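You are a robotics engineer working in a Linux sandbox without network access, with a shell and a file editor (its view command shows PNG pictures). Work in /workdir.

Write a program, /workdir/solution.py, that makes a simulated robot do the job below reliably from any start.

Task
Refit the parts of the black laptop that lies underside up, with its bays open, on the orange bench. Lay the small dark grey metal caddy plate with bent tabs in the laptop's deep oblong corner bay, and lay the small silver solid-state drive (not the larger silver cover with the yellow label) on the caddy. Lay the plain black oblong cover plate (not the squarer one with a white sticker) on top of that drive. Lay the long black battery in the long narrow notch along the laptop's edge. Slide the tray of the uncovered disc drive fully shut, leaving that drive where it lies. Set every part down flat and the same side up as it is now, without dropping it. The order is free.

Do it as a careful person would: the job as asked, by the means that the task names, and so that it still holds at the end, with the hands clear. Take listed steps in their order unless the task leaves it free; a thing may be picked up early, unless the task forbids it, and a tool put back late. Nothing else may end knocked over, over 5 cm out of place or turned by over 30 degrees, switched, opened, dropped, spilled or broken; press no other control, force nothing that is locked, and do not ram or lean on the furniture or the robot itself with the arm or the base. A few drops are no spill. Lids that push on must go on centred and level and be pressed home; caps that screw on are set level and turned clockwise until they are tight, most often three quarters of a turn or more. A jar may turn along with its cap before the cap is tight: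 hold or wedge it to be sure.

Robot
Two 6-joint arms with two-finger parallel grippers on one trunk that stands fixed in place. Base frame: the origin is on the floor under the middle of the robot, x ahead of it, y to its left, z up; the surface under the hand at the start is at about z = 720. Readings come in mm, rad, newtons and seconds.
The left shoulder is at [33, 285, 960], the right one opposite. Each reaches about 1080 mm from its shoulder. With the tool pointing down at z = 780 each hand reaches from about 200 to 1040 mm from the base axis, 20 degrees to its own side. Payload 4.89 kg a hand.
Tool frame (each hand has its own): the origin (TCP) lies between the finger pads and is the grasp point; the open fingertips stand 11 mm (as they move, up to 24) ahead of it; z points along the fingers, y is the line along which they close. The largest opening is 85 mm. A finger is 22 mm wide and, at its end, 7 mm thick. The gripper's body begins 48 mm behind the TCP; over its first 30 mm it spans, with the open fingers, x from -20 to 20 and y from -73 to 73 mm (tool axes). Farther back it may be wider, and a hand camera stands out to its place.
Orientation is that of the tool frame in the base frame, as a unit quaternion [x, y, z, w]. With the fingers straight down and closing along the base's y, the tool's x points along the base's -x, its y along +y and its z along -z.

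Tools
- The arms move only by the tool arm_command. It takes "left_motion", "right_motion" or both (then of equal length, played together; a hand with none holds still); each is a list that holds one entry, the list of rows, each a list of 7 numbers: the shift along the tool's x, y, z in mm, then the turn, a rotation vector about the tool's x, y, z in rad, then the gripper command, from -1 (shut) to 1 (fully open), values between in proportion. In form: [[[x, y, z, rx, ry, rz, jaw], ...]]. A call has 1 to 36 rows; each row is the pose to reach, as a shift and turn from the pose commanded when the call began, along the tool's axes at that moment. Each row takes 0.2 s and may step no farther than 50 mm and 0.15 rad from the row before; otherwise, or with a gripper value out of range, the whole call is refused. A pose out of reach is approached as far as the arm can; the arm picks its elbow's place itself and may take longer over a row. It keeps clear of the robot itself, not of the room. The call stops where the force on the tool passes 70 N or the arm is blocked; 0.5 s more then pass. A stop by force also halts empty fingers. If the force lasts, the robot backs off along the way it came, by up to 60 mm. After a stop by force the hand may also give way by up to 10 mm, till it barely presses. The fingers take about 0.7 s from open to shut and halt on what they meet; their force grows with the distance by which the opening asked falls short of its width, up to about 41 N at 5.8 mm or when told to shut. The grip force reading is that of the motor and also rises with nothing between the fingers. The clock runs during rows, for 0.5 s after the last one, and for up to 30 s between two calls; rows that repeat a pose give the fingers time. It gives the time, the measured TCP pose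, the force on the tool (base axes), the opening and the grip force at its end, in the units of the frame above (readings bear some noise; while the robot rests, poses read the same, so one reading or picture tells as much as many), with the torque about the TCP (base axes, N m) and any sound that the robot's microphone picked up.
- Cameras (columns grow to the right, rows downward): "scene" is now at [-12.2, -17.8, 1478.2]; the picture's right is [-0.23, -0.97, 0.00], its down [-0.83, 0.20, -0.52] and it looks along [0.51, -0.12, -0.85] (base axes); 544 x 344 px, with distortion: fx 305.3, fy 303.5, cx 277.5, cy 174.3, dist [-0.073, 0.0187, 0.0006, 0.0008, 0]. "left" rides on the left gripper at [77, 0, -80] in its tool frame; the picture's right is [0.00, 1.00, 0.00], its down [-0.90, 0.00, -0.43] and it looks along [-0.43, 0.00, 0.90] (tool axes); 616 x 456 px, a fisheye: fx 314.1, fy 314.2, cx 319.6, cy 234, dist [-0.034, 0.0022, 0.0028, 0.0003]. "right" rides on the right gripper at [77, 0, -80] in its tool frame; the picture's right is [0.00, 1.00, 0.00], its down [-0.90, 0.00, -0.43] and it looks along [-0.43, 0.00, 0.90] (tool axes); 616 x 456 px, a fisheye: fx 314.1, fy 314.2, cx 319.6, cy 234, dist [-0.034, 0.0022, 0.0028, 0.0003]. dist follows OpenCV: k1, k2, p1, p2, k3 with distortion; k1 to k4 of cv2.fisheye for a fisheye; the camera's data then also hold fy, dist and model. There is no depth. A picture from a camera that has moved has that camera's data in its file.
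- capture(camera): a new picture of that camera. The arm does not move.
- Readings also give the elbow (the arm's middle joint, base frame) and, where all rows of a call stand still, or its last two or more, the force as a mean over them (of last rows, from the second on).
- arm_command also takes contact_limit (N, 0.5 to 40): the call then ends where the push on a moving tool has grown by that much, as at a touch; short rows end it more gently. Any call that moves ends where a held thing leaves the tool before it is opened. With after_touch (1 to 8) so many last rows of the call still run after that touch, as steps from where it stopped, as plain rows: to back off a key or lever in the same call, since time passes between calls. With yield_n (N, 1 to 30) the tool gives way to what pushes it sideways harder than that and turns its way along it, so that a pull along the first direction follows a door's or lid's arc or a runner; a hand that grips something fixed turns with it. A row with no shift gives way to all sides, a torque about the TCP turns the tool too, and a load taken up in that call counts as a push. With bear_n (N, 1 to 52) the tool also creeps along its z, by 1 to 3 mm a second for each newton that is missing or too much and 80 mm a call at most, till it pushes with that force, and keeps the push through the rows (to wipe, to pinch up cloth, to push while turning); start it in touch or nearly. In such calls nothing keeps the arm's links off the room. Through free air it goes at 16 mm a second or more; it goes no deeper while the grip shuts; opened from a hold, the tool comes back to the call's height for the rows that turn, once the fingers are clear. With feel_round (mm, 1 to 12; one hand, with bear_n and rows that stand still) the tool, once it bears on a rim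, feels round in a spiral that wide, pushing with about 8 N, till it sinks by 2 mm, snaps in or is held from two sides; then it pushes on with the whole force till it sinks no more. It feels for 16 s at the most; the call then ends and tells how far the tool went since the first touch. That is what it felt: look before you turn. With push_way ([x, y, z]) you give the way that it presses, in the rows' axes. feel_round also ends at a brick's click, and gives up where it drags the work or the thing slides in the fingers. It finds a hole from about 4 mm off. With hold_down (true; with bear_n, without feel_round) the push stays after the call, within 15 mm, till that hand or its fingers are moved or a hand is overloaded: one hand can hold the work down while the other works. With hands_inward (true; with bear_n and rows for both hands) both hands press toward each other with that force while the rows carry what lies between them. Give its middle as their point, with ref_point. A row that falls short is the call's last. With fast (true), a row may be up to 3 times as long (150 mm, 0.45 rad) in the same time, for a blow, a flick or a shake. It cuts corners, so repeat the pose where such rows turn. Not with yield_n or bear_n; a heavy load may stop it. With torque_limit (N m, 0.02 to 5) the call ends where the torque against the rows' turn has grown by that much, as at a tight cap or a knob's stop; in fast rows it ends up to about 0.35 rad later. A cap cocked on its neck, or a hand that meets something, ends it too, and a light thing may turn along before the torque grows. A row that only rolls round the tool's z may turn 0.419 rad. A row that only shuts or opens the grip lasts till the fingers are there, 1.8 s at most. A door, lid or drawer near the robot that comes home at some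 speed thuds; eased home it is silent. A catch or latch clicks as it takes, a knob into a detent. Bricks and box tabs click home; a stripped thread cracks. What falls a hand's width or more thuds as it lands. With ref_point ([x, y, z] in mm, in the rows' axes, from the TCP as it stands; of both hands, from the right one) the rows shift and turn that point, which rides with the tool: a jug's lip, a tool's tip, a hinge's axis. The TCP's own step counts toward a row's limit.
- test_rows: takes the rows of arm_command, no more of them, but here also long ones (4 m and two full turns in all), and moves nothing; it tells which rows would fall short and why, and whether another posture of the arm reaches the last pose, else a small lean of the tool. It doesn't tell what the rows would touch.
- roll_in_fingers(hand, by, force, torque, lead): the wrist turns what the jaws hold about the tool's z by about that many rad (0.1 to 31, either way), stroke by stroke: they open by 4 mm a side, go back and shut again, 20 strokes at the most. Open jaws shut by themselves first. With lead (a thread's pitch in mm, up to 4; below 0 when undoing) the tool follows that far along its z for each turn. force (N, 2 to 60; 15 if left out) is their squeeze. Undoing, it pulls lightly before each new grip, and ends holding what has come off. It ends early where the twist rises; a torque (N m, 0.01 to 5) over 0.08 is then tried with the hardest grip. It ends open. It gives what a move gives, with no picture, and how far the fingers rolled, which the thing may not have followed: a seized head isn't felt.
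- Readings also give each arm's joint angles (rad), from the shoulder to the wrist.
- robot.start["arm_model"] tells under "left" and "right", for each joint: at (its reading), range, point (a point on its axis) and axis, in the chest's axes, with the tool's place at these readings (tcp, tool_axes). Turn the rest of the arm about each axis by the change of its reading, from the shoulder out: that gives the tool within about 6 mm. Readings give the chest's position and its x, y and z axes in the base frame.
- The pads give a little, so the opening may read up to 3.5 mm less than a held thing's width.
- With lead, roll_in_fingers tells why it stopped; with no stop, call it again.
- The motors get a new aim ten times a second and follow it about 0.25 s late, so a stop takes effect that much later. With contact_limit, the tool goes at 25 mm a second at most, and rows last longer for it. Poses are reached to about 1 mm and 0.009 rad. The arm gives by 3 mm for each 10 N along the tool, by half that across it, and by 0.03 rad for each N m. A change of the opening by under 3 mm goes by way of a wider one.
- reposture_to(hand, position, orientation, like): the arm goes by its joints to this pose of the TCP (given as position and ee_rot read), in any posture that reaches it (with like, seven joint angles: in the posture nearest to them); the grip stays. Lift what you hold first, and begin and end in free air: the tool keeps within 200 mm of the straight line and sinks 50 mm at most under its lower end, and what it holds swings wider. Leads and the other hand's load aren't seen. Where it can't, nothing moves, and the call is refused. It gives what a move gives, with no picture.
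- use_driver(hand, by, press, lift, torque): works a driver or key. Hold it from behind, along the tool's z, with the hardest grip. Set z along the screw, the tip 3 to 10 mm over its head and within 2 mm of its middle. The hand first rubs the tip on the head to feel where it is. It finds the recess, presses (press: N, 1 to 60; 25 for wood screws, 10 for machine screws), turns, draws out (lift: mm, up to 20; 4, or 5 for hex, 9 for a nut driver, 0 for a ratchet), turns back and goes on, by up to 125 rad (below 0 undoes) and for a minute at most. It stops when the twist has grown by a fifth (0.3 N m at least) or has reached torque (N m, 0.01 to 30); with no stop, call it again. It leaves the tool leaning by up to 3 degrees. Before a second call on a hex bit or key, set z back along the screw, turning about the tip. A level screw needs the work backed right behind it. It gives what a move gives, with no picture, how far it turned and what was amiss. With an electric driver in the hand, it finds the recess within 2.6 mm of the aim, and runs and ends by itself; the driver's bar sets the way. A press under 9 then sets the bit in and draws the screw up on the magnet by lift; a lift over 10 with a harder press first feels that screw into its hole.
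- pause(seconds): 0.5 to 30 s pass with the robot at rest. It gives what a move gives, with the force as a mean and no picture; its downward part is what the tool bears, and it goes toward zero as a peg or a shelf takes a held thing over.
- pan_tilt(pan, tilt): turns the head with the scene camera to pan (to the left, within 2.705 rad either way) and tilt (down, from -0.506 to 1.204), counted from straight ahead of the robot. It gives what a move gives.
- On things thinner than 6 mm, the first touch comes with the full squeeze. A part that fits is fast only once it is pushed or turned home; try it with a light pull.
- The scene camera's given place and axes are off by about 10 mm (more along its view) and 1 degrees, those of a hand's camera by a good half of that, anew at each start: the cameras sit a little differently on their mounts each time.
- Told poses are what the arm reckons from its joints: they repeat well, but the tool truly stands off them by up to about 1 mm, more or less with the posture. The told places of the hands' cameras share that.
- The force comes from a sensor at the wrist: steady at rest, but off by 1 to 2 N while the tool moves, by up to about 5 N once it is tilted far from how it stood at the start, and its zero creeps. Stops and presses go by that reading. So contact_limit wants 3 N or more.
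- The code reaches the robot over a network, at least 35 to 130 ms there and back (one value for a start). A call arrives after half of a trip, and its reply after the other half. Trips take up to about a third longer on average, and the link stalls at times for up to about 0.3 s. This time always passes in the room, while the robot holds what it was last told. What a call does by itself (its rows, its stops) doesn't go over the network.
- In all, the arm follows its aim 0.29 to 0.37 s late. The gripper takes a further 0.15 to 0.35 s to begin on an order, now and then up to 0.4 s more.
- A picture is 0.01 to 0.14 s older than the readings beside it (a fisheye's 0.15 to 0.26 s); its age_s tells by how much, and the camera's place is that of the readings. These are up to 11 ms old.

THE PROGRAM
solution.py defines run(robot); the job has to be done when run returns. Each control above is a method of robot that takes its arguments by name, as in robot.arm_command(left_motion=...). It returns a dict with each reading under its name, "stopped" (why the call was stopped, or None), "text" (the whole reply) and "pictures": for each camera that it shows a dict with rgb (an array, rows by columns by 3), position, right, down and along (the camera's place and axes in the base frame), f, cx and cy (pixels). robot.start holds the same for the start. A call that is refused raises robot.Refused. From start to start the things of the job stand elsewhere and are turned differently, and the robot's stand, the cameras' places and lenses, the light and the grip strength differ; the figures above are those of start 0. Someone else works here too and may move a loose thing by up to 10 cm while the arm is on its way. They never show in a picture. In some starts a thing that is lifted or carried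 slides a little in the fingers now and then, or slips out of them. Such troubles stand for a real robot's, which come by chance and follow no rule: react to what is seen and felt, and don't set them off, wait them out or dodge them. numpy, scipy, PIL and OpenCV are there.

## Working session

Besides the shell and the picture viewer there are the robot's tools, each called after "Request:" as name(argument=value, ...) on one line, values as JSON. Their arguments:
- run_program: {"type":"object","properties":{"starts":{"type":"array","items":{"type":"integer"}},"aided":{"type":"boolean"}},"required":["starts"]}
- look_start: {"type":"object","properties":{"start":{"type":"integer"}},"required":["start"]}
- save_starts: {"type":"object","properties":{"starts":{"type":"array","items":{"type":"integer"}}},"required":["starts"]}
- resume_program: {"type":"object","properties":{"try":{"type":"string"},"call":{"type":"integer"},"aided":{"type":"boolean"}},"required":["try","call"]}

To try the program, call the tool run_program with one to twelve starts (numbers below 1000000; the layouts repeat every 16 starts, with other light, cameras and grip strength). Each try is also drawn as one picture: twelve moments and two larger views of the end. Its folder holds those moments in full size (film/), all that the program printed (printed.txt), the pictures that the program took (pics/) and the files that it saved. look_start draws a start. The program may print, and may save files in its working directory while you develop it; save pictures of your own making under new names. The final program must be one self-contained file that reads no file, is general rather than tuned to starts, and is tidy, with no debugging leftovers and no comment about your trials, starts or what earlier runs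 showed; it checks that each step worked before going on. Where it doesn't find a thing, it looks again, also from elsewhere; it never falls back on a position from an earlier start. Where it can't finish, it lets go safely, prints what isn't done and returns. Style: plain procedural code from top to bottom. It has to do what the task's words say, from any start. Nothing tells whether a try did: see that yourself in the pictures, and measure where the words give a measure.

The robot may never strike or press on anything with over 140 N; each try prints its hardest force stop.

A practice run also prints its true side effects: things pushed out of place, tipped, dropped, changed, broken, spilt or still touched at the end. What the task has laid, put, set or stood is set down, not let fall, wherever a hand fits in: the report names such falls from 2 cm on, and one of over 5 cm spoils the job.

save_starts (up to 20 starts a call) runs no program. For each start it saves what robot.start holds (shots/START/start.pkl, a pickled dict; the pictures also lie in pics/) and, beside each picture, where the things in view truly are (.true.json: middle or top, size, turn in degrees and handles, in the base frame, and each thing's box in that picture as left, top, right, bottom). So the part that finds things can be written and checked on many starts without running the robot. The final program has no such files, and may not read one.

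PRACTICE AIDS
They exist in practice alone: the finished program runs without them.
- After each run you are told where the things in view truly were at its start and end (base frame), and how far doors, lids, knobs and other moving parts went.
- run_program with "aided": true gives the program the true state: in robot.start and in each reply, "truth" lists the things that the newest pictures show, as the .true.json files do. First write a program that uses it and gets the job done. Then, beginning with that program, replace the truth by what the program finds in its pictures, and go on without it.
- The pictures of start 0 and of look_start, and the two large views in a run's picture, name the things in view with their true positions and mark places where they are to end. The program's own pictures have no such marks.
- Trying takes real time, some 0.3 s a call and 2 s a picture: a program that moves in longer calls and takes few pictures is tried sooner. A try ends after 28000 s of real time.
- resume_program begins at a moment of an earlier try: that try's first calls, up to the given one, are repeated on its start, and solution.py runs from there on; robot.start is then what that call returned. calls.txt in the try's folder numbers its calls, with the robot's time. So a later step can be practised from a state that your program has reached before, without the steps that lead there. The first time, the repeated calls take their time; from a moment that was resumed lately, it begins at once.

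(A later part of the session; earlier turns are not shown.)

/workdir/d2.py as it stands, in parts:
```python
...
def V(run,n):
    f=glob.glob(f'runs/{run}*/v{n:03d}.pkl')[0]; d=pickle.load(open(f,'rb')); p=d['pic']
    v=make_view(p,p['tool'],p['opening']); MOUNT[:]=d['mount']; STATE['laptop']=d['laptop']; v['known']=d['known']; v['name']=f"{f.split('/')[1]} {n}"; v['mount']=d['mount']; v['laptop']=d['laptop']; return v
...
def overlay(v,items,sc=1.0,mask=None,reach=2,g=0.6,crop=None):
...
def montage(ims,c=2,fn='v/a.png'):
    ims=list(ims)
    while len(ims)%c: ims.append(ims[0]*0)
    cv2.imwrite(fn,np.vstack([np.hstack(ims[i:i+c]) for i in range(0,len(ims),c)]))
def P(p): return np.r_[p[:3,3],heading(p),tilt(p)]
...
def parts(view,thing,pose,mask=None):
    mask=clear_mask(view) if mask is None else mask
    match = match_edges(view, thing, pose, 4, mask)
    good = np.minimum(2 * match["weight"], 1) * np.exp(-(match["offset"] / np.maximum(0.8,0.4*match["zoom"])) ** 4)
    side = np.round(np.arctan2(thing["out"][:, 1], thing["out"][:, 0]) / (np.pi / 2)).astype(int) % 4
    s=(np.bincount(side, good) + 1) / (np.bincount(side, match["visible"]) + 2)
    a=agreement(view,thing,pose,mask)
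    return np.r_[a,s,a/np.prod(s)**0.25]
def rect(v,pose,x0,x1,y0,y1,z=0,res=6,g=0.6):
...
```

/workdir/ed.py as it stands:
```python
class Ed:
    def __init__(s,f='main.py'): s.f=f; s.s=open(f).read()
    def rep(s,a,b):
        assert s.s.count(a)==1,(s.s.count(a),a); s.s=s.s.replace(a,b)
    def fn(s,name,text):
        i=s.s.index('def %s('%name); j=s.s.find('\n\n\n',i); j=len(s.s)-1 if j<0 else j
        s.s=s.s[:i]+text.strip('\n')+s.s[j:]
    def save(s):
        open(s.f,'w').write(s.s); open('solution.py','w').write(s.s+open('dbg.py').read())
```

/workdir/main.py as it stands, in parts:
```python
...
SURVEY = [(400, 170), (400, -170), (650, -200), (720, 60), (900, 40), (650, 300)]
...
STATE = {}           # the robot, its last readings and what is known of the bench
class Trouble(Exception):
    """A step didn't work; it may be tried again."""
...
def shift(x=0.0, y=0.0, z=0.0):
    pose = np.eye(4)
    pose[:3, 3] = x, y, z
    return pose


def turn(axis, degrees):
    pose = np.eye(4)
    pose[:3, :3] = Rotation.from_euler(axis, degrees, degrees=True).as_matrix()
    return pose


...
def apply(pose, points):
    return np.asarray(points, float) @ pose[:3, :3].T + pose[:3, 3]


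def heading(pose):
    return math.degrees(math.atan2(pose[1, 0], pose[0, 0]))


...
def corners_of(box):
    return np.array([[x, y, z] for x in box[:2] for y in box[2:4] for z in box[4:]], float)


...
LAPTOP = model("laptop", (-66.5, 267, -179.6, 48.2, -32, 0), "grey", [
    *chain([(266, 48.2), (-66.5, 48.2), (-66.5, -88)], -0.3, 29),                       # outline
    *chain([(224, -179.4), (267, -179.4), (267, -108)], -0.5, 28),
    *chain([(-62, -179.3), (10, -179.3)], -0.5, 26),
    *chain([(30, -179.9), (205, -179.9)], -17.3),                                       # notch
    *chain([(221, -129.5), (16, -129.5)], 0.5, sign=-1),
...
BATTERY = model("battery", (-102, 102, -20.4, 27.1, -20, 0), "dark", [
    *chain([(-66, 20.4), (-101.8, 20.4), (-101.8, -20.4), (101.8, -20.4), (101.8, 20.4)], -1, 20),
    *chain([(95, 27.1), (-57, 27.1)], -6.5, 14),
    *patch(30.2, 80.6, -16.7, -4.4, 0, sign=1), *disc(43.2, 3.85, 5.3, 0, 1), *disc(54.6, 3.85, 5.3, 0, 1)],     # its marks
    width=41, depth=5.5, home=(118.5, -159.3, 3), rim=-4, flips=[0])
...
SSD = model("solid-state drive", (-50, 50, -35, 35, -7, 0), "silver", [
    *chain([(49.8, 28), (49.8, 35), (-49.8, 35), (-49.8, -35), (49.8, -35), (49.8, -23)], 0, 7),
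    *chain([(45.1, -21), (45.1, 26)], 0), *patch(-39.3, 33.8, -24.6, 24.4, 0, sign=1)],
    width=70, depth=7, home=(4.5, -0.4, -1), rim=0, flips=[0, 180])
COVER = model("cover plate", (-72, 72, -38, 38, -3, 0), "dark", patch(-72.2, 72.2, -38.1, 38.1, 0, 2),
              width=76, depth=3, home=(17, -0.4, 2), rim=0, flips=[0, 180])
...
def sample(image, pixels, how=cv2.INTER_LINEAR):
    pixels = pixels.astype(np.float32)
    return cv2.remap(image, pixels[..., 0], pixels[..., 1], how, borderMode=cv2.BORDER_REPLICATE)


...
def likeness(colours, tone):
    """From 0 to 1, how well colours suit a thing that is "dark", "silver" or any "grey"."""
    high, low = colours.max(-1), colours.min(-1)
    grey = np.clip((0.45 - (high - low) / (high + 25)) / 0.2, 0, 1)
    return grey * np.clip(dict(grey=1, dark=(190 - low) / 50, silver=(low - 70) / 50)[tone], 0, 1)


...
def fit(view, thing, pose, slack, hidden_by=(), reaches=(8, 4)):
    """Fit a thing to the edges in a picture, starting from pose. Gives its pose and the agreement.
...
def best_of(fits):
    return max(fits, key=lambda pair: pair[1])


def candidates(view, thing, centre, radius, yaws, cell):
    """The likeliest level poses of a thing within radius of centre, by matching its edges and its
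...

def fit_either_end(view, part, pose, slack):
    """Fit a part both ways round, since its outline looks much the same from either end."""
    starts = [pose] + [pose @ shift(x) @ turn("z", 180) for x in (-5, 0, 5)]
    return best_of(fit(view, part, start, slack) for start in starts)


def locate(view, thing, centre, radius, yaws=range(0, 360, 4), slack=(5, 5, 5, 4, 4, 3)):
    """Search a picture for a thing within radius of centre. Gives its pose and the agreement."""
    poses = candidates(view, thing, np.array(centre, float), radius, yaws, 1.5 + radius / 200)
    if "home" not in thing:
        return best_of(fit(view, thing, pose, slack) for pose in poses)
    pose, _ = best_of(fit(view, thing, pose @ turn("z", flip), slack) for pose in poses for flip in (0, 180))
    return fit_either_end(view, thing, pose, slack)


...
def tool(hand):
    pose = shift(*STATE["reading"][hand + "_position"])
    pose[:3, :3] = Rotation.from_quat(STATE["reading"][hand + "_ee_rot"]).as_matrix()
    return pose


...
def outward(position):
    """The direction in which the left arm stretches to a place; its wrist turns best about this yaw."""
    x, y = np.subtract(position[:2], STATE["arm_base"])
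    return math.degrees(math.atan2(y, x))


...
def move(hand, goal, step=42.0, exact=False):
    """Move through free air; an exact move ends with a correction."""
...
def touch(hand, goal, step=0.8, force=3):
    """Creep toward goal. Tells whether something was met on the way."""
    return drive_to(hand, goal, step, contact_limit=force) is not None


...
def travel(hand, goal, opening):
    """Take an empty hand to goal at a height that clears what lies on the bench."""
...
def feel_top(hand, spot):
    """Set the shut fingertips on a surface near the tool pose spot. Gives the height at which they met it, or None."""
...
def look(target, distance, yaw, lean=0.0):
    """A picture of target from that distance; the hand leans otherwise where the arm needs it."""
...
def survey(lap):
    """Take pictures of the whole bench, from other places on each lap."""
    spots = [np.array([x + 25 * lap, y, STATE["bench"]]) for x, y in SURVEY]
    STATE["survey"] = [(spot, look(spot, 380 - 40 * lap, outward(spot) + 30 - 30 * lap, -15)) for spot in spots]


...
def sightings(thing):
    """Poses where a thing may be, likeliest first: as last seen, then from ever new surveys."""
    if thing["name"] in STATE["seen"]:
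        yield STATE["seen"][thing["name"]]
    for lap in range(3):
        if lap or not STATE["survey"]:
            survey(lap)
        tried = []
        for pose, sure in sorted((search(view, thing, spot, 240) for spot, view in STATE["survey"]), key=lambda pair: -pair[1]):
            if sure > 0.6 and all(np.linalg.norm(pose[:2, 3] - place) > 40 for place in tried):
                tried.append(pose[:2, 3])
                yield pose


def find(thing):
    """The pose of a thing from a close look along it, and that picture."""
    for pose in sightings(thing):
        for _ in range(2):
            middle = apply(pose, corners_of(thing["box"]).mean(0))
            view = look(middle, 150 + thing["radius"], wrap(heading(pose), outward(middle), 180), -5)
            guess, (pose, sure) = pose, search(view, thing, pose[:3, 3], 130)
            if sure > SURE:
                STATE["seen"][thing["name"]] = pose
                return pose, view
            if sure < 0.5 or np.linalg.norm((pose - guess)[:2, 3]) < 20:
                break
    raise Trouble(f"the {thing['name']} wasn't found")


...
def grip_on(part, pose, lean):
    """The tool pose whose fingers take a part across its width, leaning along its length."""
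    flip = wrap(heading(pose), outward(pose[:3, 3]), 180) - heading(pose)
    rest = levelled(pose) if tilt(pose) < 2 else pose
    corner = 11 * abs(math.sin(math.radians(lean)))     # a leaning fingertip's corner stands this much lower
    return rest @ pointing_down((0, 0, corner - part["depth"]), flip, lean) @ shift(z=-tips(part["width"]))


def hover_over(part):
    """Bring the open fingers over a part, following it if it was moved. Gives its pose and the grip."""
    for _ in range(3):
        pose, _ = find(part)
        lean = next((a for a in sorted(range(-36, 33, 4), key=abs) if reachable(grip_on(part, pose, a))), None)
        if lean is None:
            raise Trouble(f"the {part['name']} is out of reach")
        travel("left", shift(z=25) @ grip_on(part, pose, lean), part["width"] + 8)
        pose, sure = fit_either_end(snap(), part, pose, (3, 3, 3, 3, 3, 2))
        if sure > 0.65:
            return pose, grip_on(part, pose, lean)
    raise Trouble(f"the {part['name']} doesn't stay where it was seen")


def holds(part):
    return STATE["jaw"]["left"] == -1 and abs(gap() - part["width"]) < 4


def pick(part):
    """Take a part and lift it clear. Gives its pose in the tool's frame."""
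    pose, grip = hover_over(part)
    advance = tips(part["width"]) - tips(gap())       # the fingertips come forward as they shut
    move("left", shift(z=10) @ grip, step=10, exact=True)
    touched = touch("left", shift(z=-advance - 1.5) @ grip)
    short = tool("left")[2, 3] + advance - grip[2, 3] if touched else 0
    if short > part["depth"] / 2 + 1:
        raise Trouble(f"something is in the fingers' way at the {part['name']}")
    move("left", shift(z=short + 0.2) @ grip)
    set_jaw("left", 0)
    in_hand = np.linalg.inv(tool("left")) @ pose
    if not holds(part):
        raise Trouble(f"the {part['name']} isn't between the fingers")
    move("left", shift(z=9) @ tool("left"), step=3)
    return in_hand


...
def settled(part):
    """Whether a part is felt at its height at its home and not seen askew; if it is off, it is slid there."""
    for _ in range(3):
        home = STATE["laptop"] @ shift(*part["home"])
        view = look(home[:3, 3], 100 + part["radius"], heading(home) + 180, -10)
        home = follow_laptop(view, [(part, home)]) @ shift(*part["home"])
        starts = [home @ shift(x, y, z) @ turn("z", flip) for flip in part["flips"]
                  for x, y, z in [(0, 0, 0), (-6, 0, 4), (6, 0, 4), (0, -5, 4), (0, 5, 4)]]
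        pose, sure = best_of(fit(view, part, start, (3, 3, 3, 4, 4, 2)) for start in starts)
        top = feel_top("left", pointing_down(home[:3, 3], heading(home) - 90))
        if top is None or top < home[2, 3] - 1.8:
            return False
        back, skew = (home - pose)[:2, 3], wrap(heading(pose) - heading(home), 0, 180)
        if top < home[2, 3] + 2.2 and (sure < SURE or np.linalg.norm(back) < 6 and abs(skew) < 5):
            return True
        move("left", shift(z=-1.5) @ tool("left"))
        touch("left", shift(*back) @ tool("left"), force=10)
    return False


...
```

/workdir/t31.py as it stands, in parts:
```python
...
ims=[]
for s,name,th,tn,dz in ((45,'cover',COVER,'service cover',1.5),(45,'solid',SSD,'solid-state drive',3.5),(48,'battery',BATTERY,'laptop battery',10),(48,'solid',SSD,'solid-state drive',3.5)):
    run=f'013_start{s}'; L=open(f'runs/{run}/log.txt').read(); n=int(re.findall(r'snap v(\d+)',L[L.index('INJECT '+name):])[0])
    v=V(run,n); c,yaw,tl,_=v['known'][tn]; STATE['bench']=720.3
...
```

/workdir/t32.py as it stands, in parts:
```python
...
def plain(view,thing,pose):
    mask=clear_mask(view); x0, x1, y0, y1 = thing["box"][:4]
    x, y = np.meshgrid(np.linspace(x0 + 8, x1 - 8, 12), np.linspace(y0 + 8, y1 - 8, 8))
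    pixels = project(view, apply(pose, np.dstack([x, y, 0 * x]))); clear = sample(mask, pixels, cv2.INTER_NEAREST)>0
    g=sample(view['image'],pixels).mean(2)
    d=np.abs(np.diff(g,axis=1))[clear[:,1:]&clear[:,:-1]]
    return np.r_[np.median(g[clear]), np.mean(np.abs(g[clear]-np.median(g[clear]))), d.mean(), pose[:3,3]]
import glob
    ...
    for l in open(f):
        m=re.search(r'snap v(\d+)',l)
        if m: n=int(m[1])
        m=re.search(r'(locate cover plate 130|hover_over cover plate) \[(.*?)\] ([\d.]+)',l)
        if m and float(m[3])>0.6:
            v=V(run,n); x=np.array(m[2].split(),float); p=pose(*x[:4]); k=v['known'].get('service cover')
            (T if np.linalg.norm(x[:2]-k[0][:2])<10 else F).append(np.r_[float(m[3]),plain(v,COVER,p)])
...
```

```bash
cd /workdir; cat > e38.py <<'EOF'
from ed import *
e=Ed()
e.rep('''    clear = sample(mask, pixels, cv2.INTER_NEAREST)
    colour = np.sum(likeness(sample(view["image"], pixels), thing["tone"]) * clear) / max(clear.sum(), 1)
    return edges * min(1.0, colour / 0.7)
''','''    colours, clear = sample(view["image"], pixels), sample(mask, pixels, cv2.INTER_NEAREST) + 1e-6
    colour = np.average(likeness(colours, thing["tone"]), weights=clear)
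    pattern = np.average(np.abs(np.diff(colours.mean(2))), weights=clear[:, 1:] * clear[:, :-1])
    plain = np.clip((22 - pattern) / 10, 0, 1) if thing is COVER else 1
    return edges * min(1.0, colour / 0.7) * plain
''')
e.fn('fit_either_end','''
def refine(view, part, pose, slack):
    """Fit a part from several starts: tilted, and end for end, as its outline is much the same that way."""
    changes = [shift(), *(shift(x) @ turn("z", 180) for x in (-5, 0, 5)), *(turn(axis, a) for axis in "xy" for a in (-9, 9))]
    for needed in (0.45, 0.55, 1):
        pose, sure = best_of(fit(view, part, pose @ change, slack) for change in changes)
        if not needed < sure < 0.85:
            break
    return pose, sure
''')
e.s=e.s.replace('fit_either_end','refine')
e.fn('survey','''
def surveys():
    """Sets of pictures of the whole bench, each with the spot it shows: the set at hand, then new ones from other sides."""
    yield STATE["survey"]
    spots = [np.array([x, y, STATE["bench"]]) for x, y in SURVEY]
    for lap in range(3):
        views = [(spot, look(spot, 380 - 30 * lap, outward(spot) + 30 - 30 * lap, -15)) for spot in spots]
        if lap == 0:
            STATE["survey"] = views
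        yield views
''')
e.fn('search','''
def search(view, thing, place, radius, yaws=range(0, 360, 4)):
    """Search a picture for a thing that lies near place, on the bench or on something else there."""
    top = STATE["bench"] - thing["box"][4]
    return best_of(locate(view, thing, (*place[:2], top + lift), radius, yaws) for lift in (0, 30))
''')
e.rep('def locate(view, thing, centre, radius, yaws=range(0, 360, 4), slack','def locate(view, thing, centre, radius, yaws, slack')
e.rep('''    for lap in range(3):
        if lap or not STATE["survey"]:
            survey(lap)
        tried = []
        for pose, sure in sorted((search(view, thing, spot, 240) for spot, view in STATE["survey"]), key''','''    for views in surveys():
        tried = []
        for pose, sure in sorted((search(view, thing, spot, 240) for spot, view in views), key''')
e.rep('''            guess, (pose, sure) = pose, search(view, thing, pose[:3, 3], 130)
''','''            guess, (pose, sure) = pose, best_of([search(view, thing, pose[:3, 3], 130),
                                                 search(view, thing, pose[:3, 3], 40, heading(pose) + np.arange(-20, 21, 4))])
''')
e.rep('''        travel("left", shift(z=25) @ grip_on(part, pose, lean), part["width"] + 8)
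''','''        travel("left", shift(z=45) @ grip_on(part, pose, lean), part["width"] + 8)
        touch("left", shift(z=-20) @ tool("left"), step=4, force=5)
''')
e.rep('''    move("left", shift(z=10) @ grip, step=10, exact=True)
    touched = touch("left", shift(z=-advance - 1.5) @ grip)
''','''    touched = touch("left", shift(z=10) @ grip, step=4, force=5) or touch("left", shift(z=-advance - 1.5) @ grip)
''')
e.rep('''        raise Trouble(f"something is in the fingers' way at the {part['name']}")
''','''        make_room(part, pose, grip)
        raise Trouble(f"something was in the fingers' way at the {part['name']}")
''')
e.rep('''def holds(part):''','''def drag(way):
    """Press the fingertips on what they touch and slide it along way."""
    move("left", shift(z=-1.5) @ tool("left"))
    touch("left", shift(*way[:2]) @ tool("left"), step=2, force=12)


def make_room(part, pose, grip):
    """Slide a part sideways, away from the laptop, so that a finger fits in beside it."""
    middle = apply(STATE["laptop"], corners_of(LAPTOP["box"]).mean(0))
    side = pose[:3, 1] * np.sign(pose[:3, 1] @ (pose[:3, 3] - middle))
    if feel_top("left", shift(*pose[:3, 3]) @ shift(*-grip[:3, 3]) @ grip) is not None:
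        drag(25 * side)


def holds(part):''')
e.rep('''        move("left", shift(z=-1.5) @ tool("left"))
        touch("left", shift(*back) @ tool("left"), force=10)
''','''        drag(back)
''')
e.rep('def make_room(part, pose, grip):','def make_room(pose, grip):')
e.rep('make_room(part, pose, grip)','make_room(pose, grip)')
e.rep('shift(*pose[:3, 3]) @ shift(*-grip[:3, 3]) @ grip)','shift(*(pose - grip)[:3, 3]) @ grip)')
e.save()
EOF
python3 e38.py; cat > t33.py <<'EOF'
from d2 import *
import re,time
for s,name,th,tn in ((45,'cover',COVER,'service cover'),(45,'solid',SSD,'solid-state drive'),(48,'battery',BATTERY,'laptop battery'),(48,'solid',SSD,'solid-state drive'),(46,'battery',BATTERY,'laptop battery')):
    run=f'013_start{s}'; L=open(f'runs/{run}/log.txt').read(); L=L[L.index('INJECT '+name):]; n=int(re.findall(r'snap v(\d+)',L)[0])
    at=np.array(re.search(r'\[(.*?)\]',L)[1].split(),float)
    v=V(run,n); STATE['bench']=720.3; h=heading(v['tool'])
    t=time.time(); a=search(v,th,at,130); b=search(v,th,at,40,h+np.arange(-20,21,4))
    print(s,name,v['known'][tn],P(a[0]),round(a[1],2),P(b[0]),round(b[1],2),round(time.time()-t,1))
EOF
python3 t33.py
```

```text
45 cover ([603.0, -34.0, 725.0], 5.0, 5, None) [602.64 -33.49 724.76  95.34   5.06] 0.59 [601.62 -28.42 743.94 -90.85  13.79] 0.55 3.0
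45 solid ([886.0, 74.0, 753.0], -127.0, 13, None) [887.13  73.02 753.54 -38.87  13.31] 0.93 [887.12  73.03 753.56 -38.87  13.32] 0.93 3.5
48 battery ([757.0, 26.0, 762.0], 89.0, 0, None) [864.9  108.92 742.61 -91.15   4.23] 0.38 [779.48  56.76 766.71 -83.79   4.23] 0.48 2.6
48 solid ([814.0, 39.0, 739.0], 178.0, 27, None) [806.8   39.85 746.3  -91.74  27.6 ] 0.64 [811.18  36.94 717.55  99.02  11.24] 0.35 2.5
46 battery ([528.0, -86.0, 735.0], 98.0, 171, None) [525.84 -86.72 743.47 -81.47   7.44] 0.57 [616.96 -67.13 742.23  95.35   9.63] 0.46 3.2
```

```bash
cd /workdir; cat > t34.py <<'EOF'
from d2 import *
v=V('013_start48',20); STATE['bench']=720.3
ims=[]
for x in (760.3,761.5,759):
  for z in (772,):
    p,s=fit(v,BATTERY,pose(x,26,z,89),(5,5,5,4,4,3),reaches=[3]); print(P(p),parts(v,BATTERY,p))
ims.append(rect(v,pose(760.3,26,772,89),-125,125,-45,50,res=5))
ims.append(cv2.resize(np.rot90(overlay(v,[(BATTERY,p)],sc=3,crop=(280,70,130,320)),-1),(1250,475)))
print([P(c) for c in candidates(v,BATTERY,np.array([749,23,770.3]),40,95+np.arange(-20,21,4),1.7)])
montage(ims,1)
EOF
python3 t34.py
```

```text
[760.46  26.53 772.87  89.88   1.44] [0.65 0.51 0.62 0.81 0.71 1.  ]
[760.47  26.54 772.87  89.89   1.42] [0.65 0.51 0.62 0.81 0.71 1.  ]
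[761.    25.52 769.65  89.97   1.96] [0.67 0.68 0.54 0.79 0.69 1.  ]
[array([777.9,  57. , 770.3,  95. ,   0. ]), array([779.6,  43.4, 770.3,  95. ,   0. ]), array([781.3,  28.1, 770.3,  95. ,   0. ]), array([784.7,  -9.3, 770.3,  95. ,   0. ])]
```

View /workdir/v/a.png

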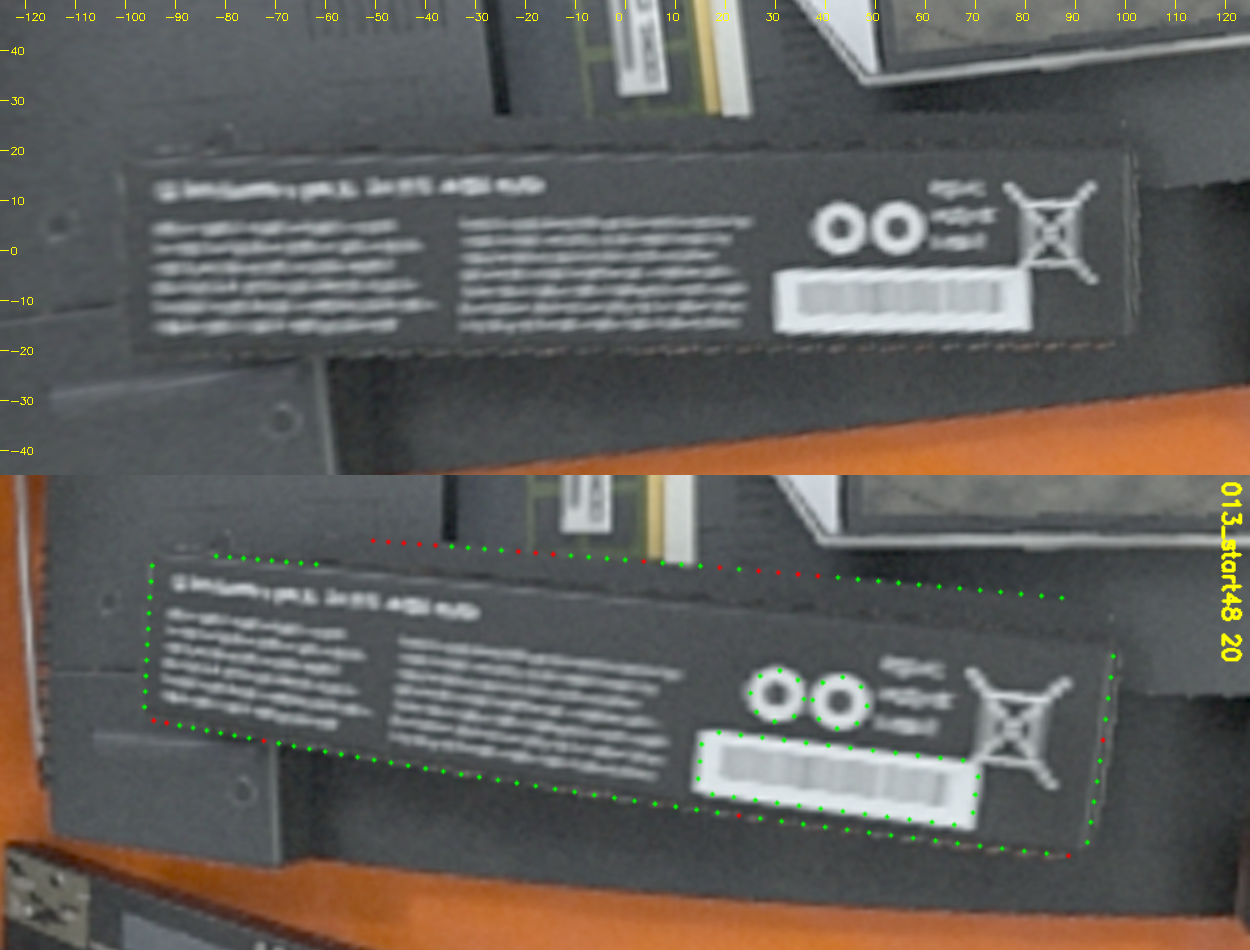

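```bash
cd /workdir; cat main.py dbg.py > solution.py; python3 -c "import solution"
```

```text
(no output)
```

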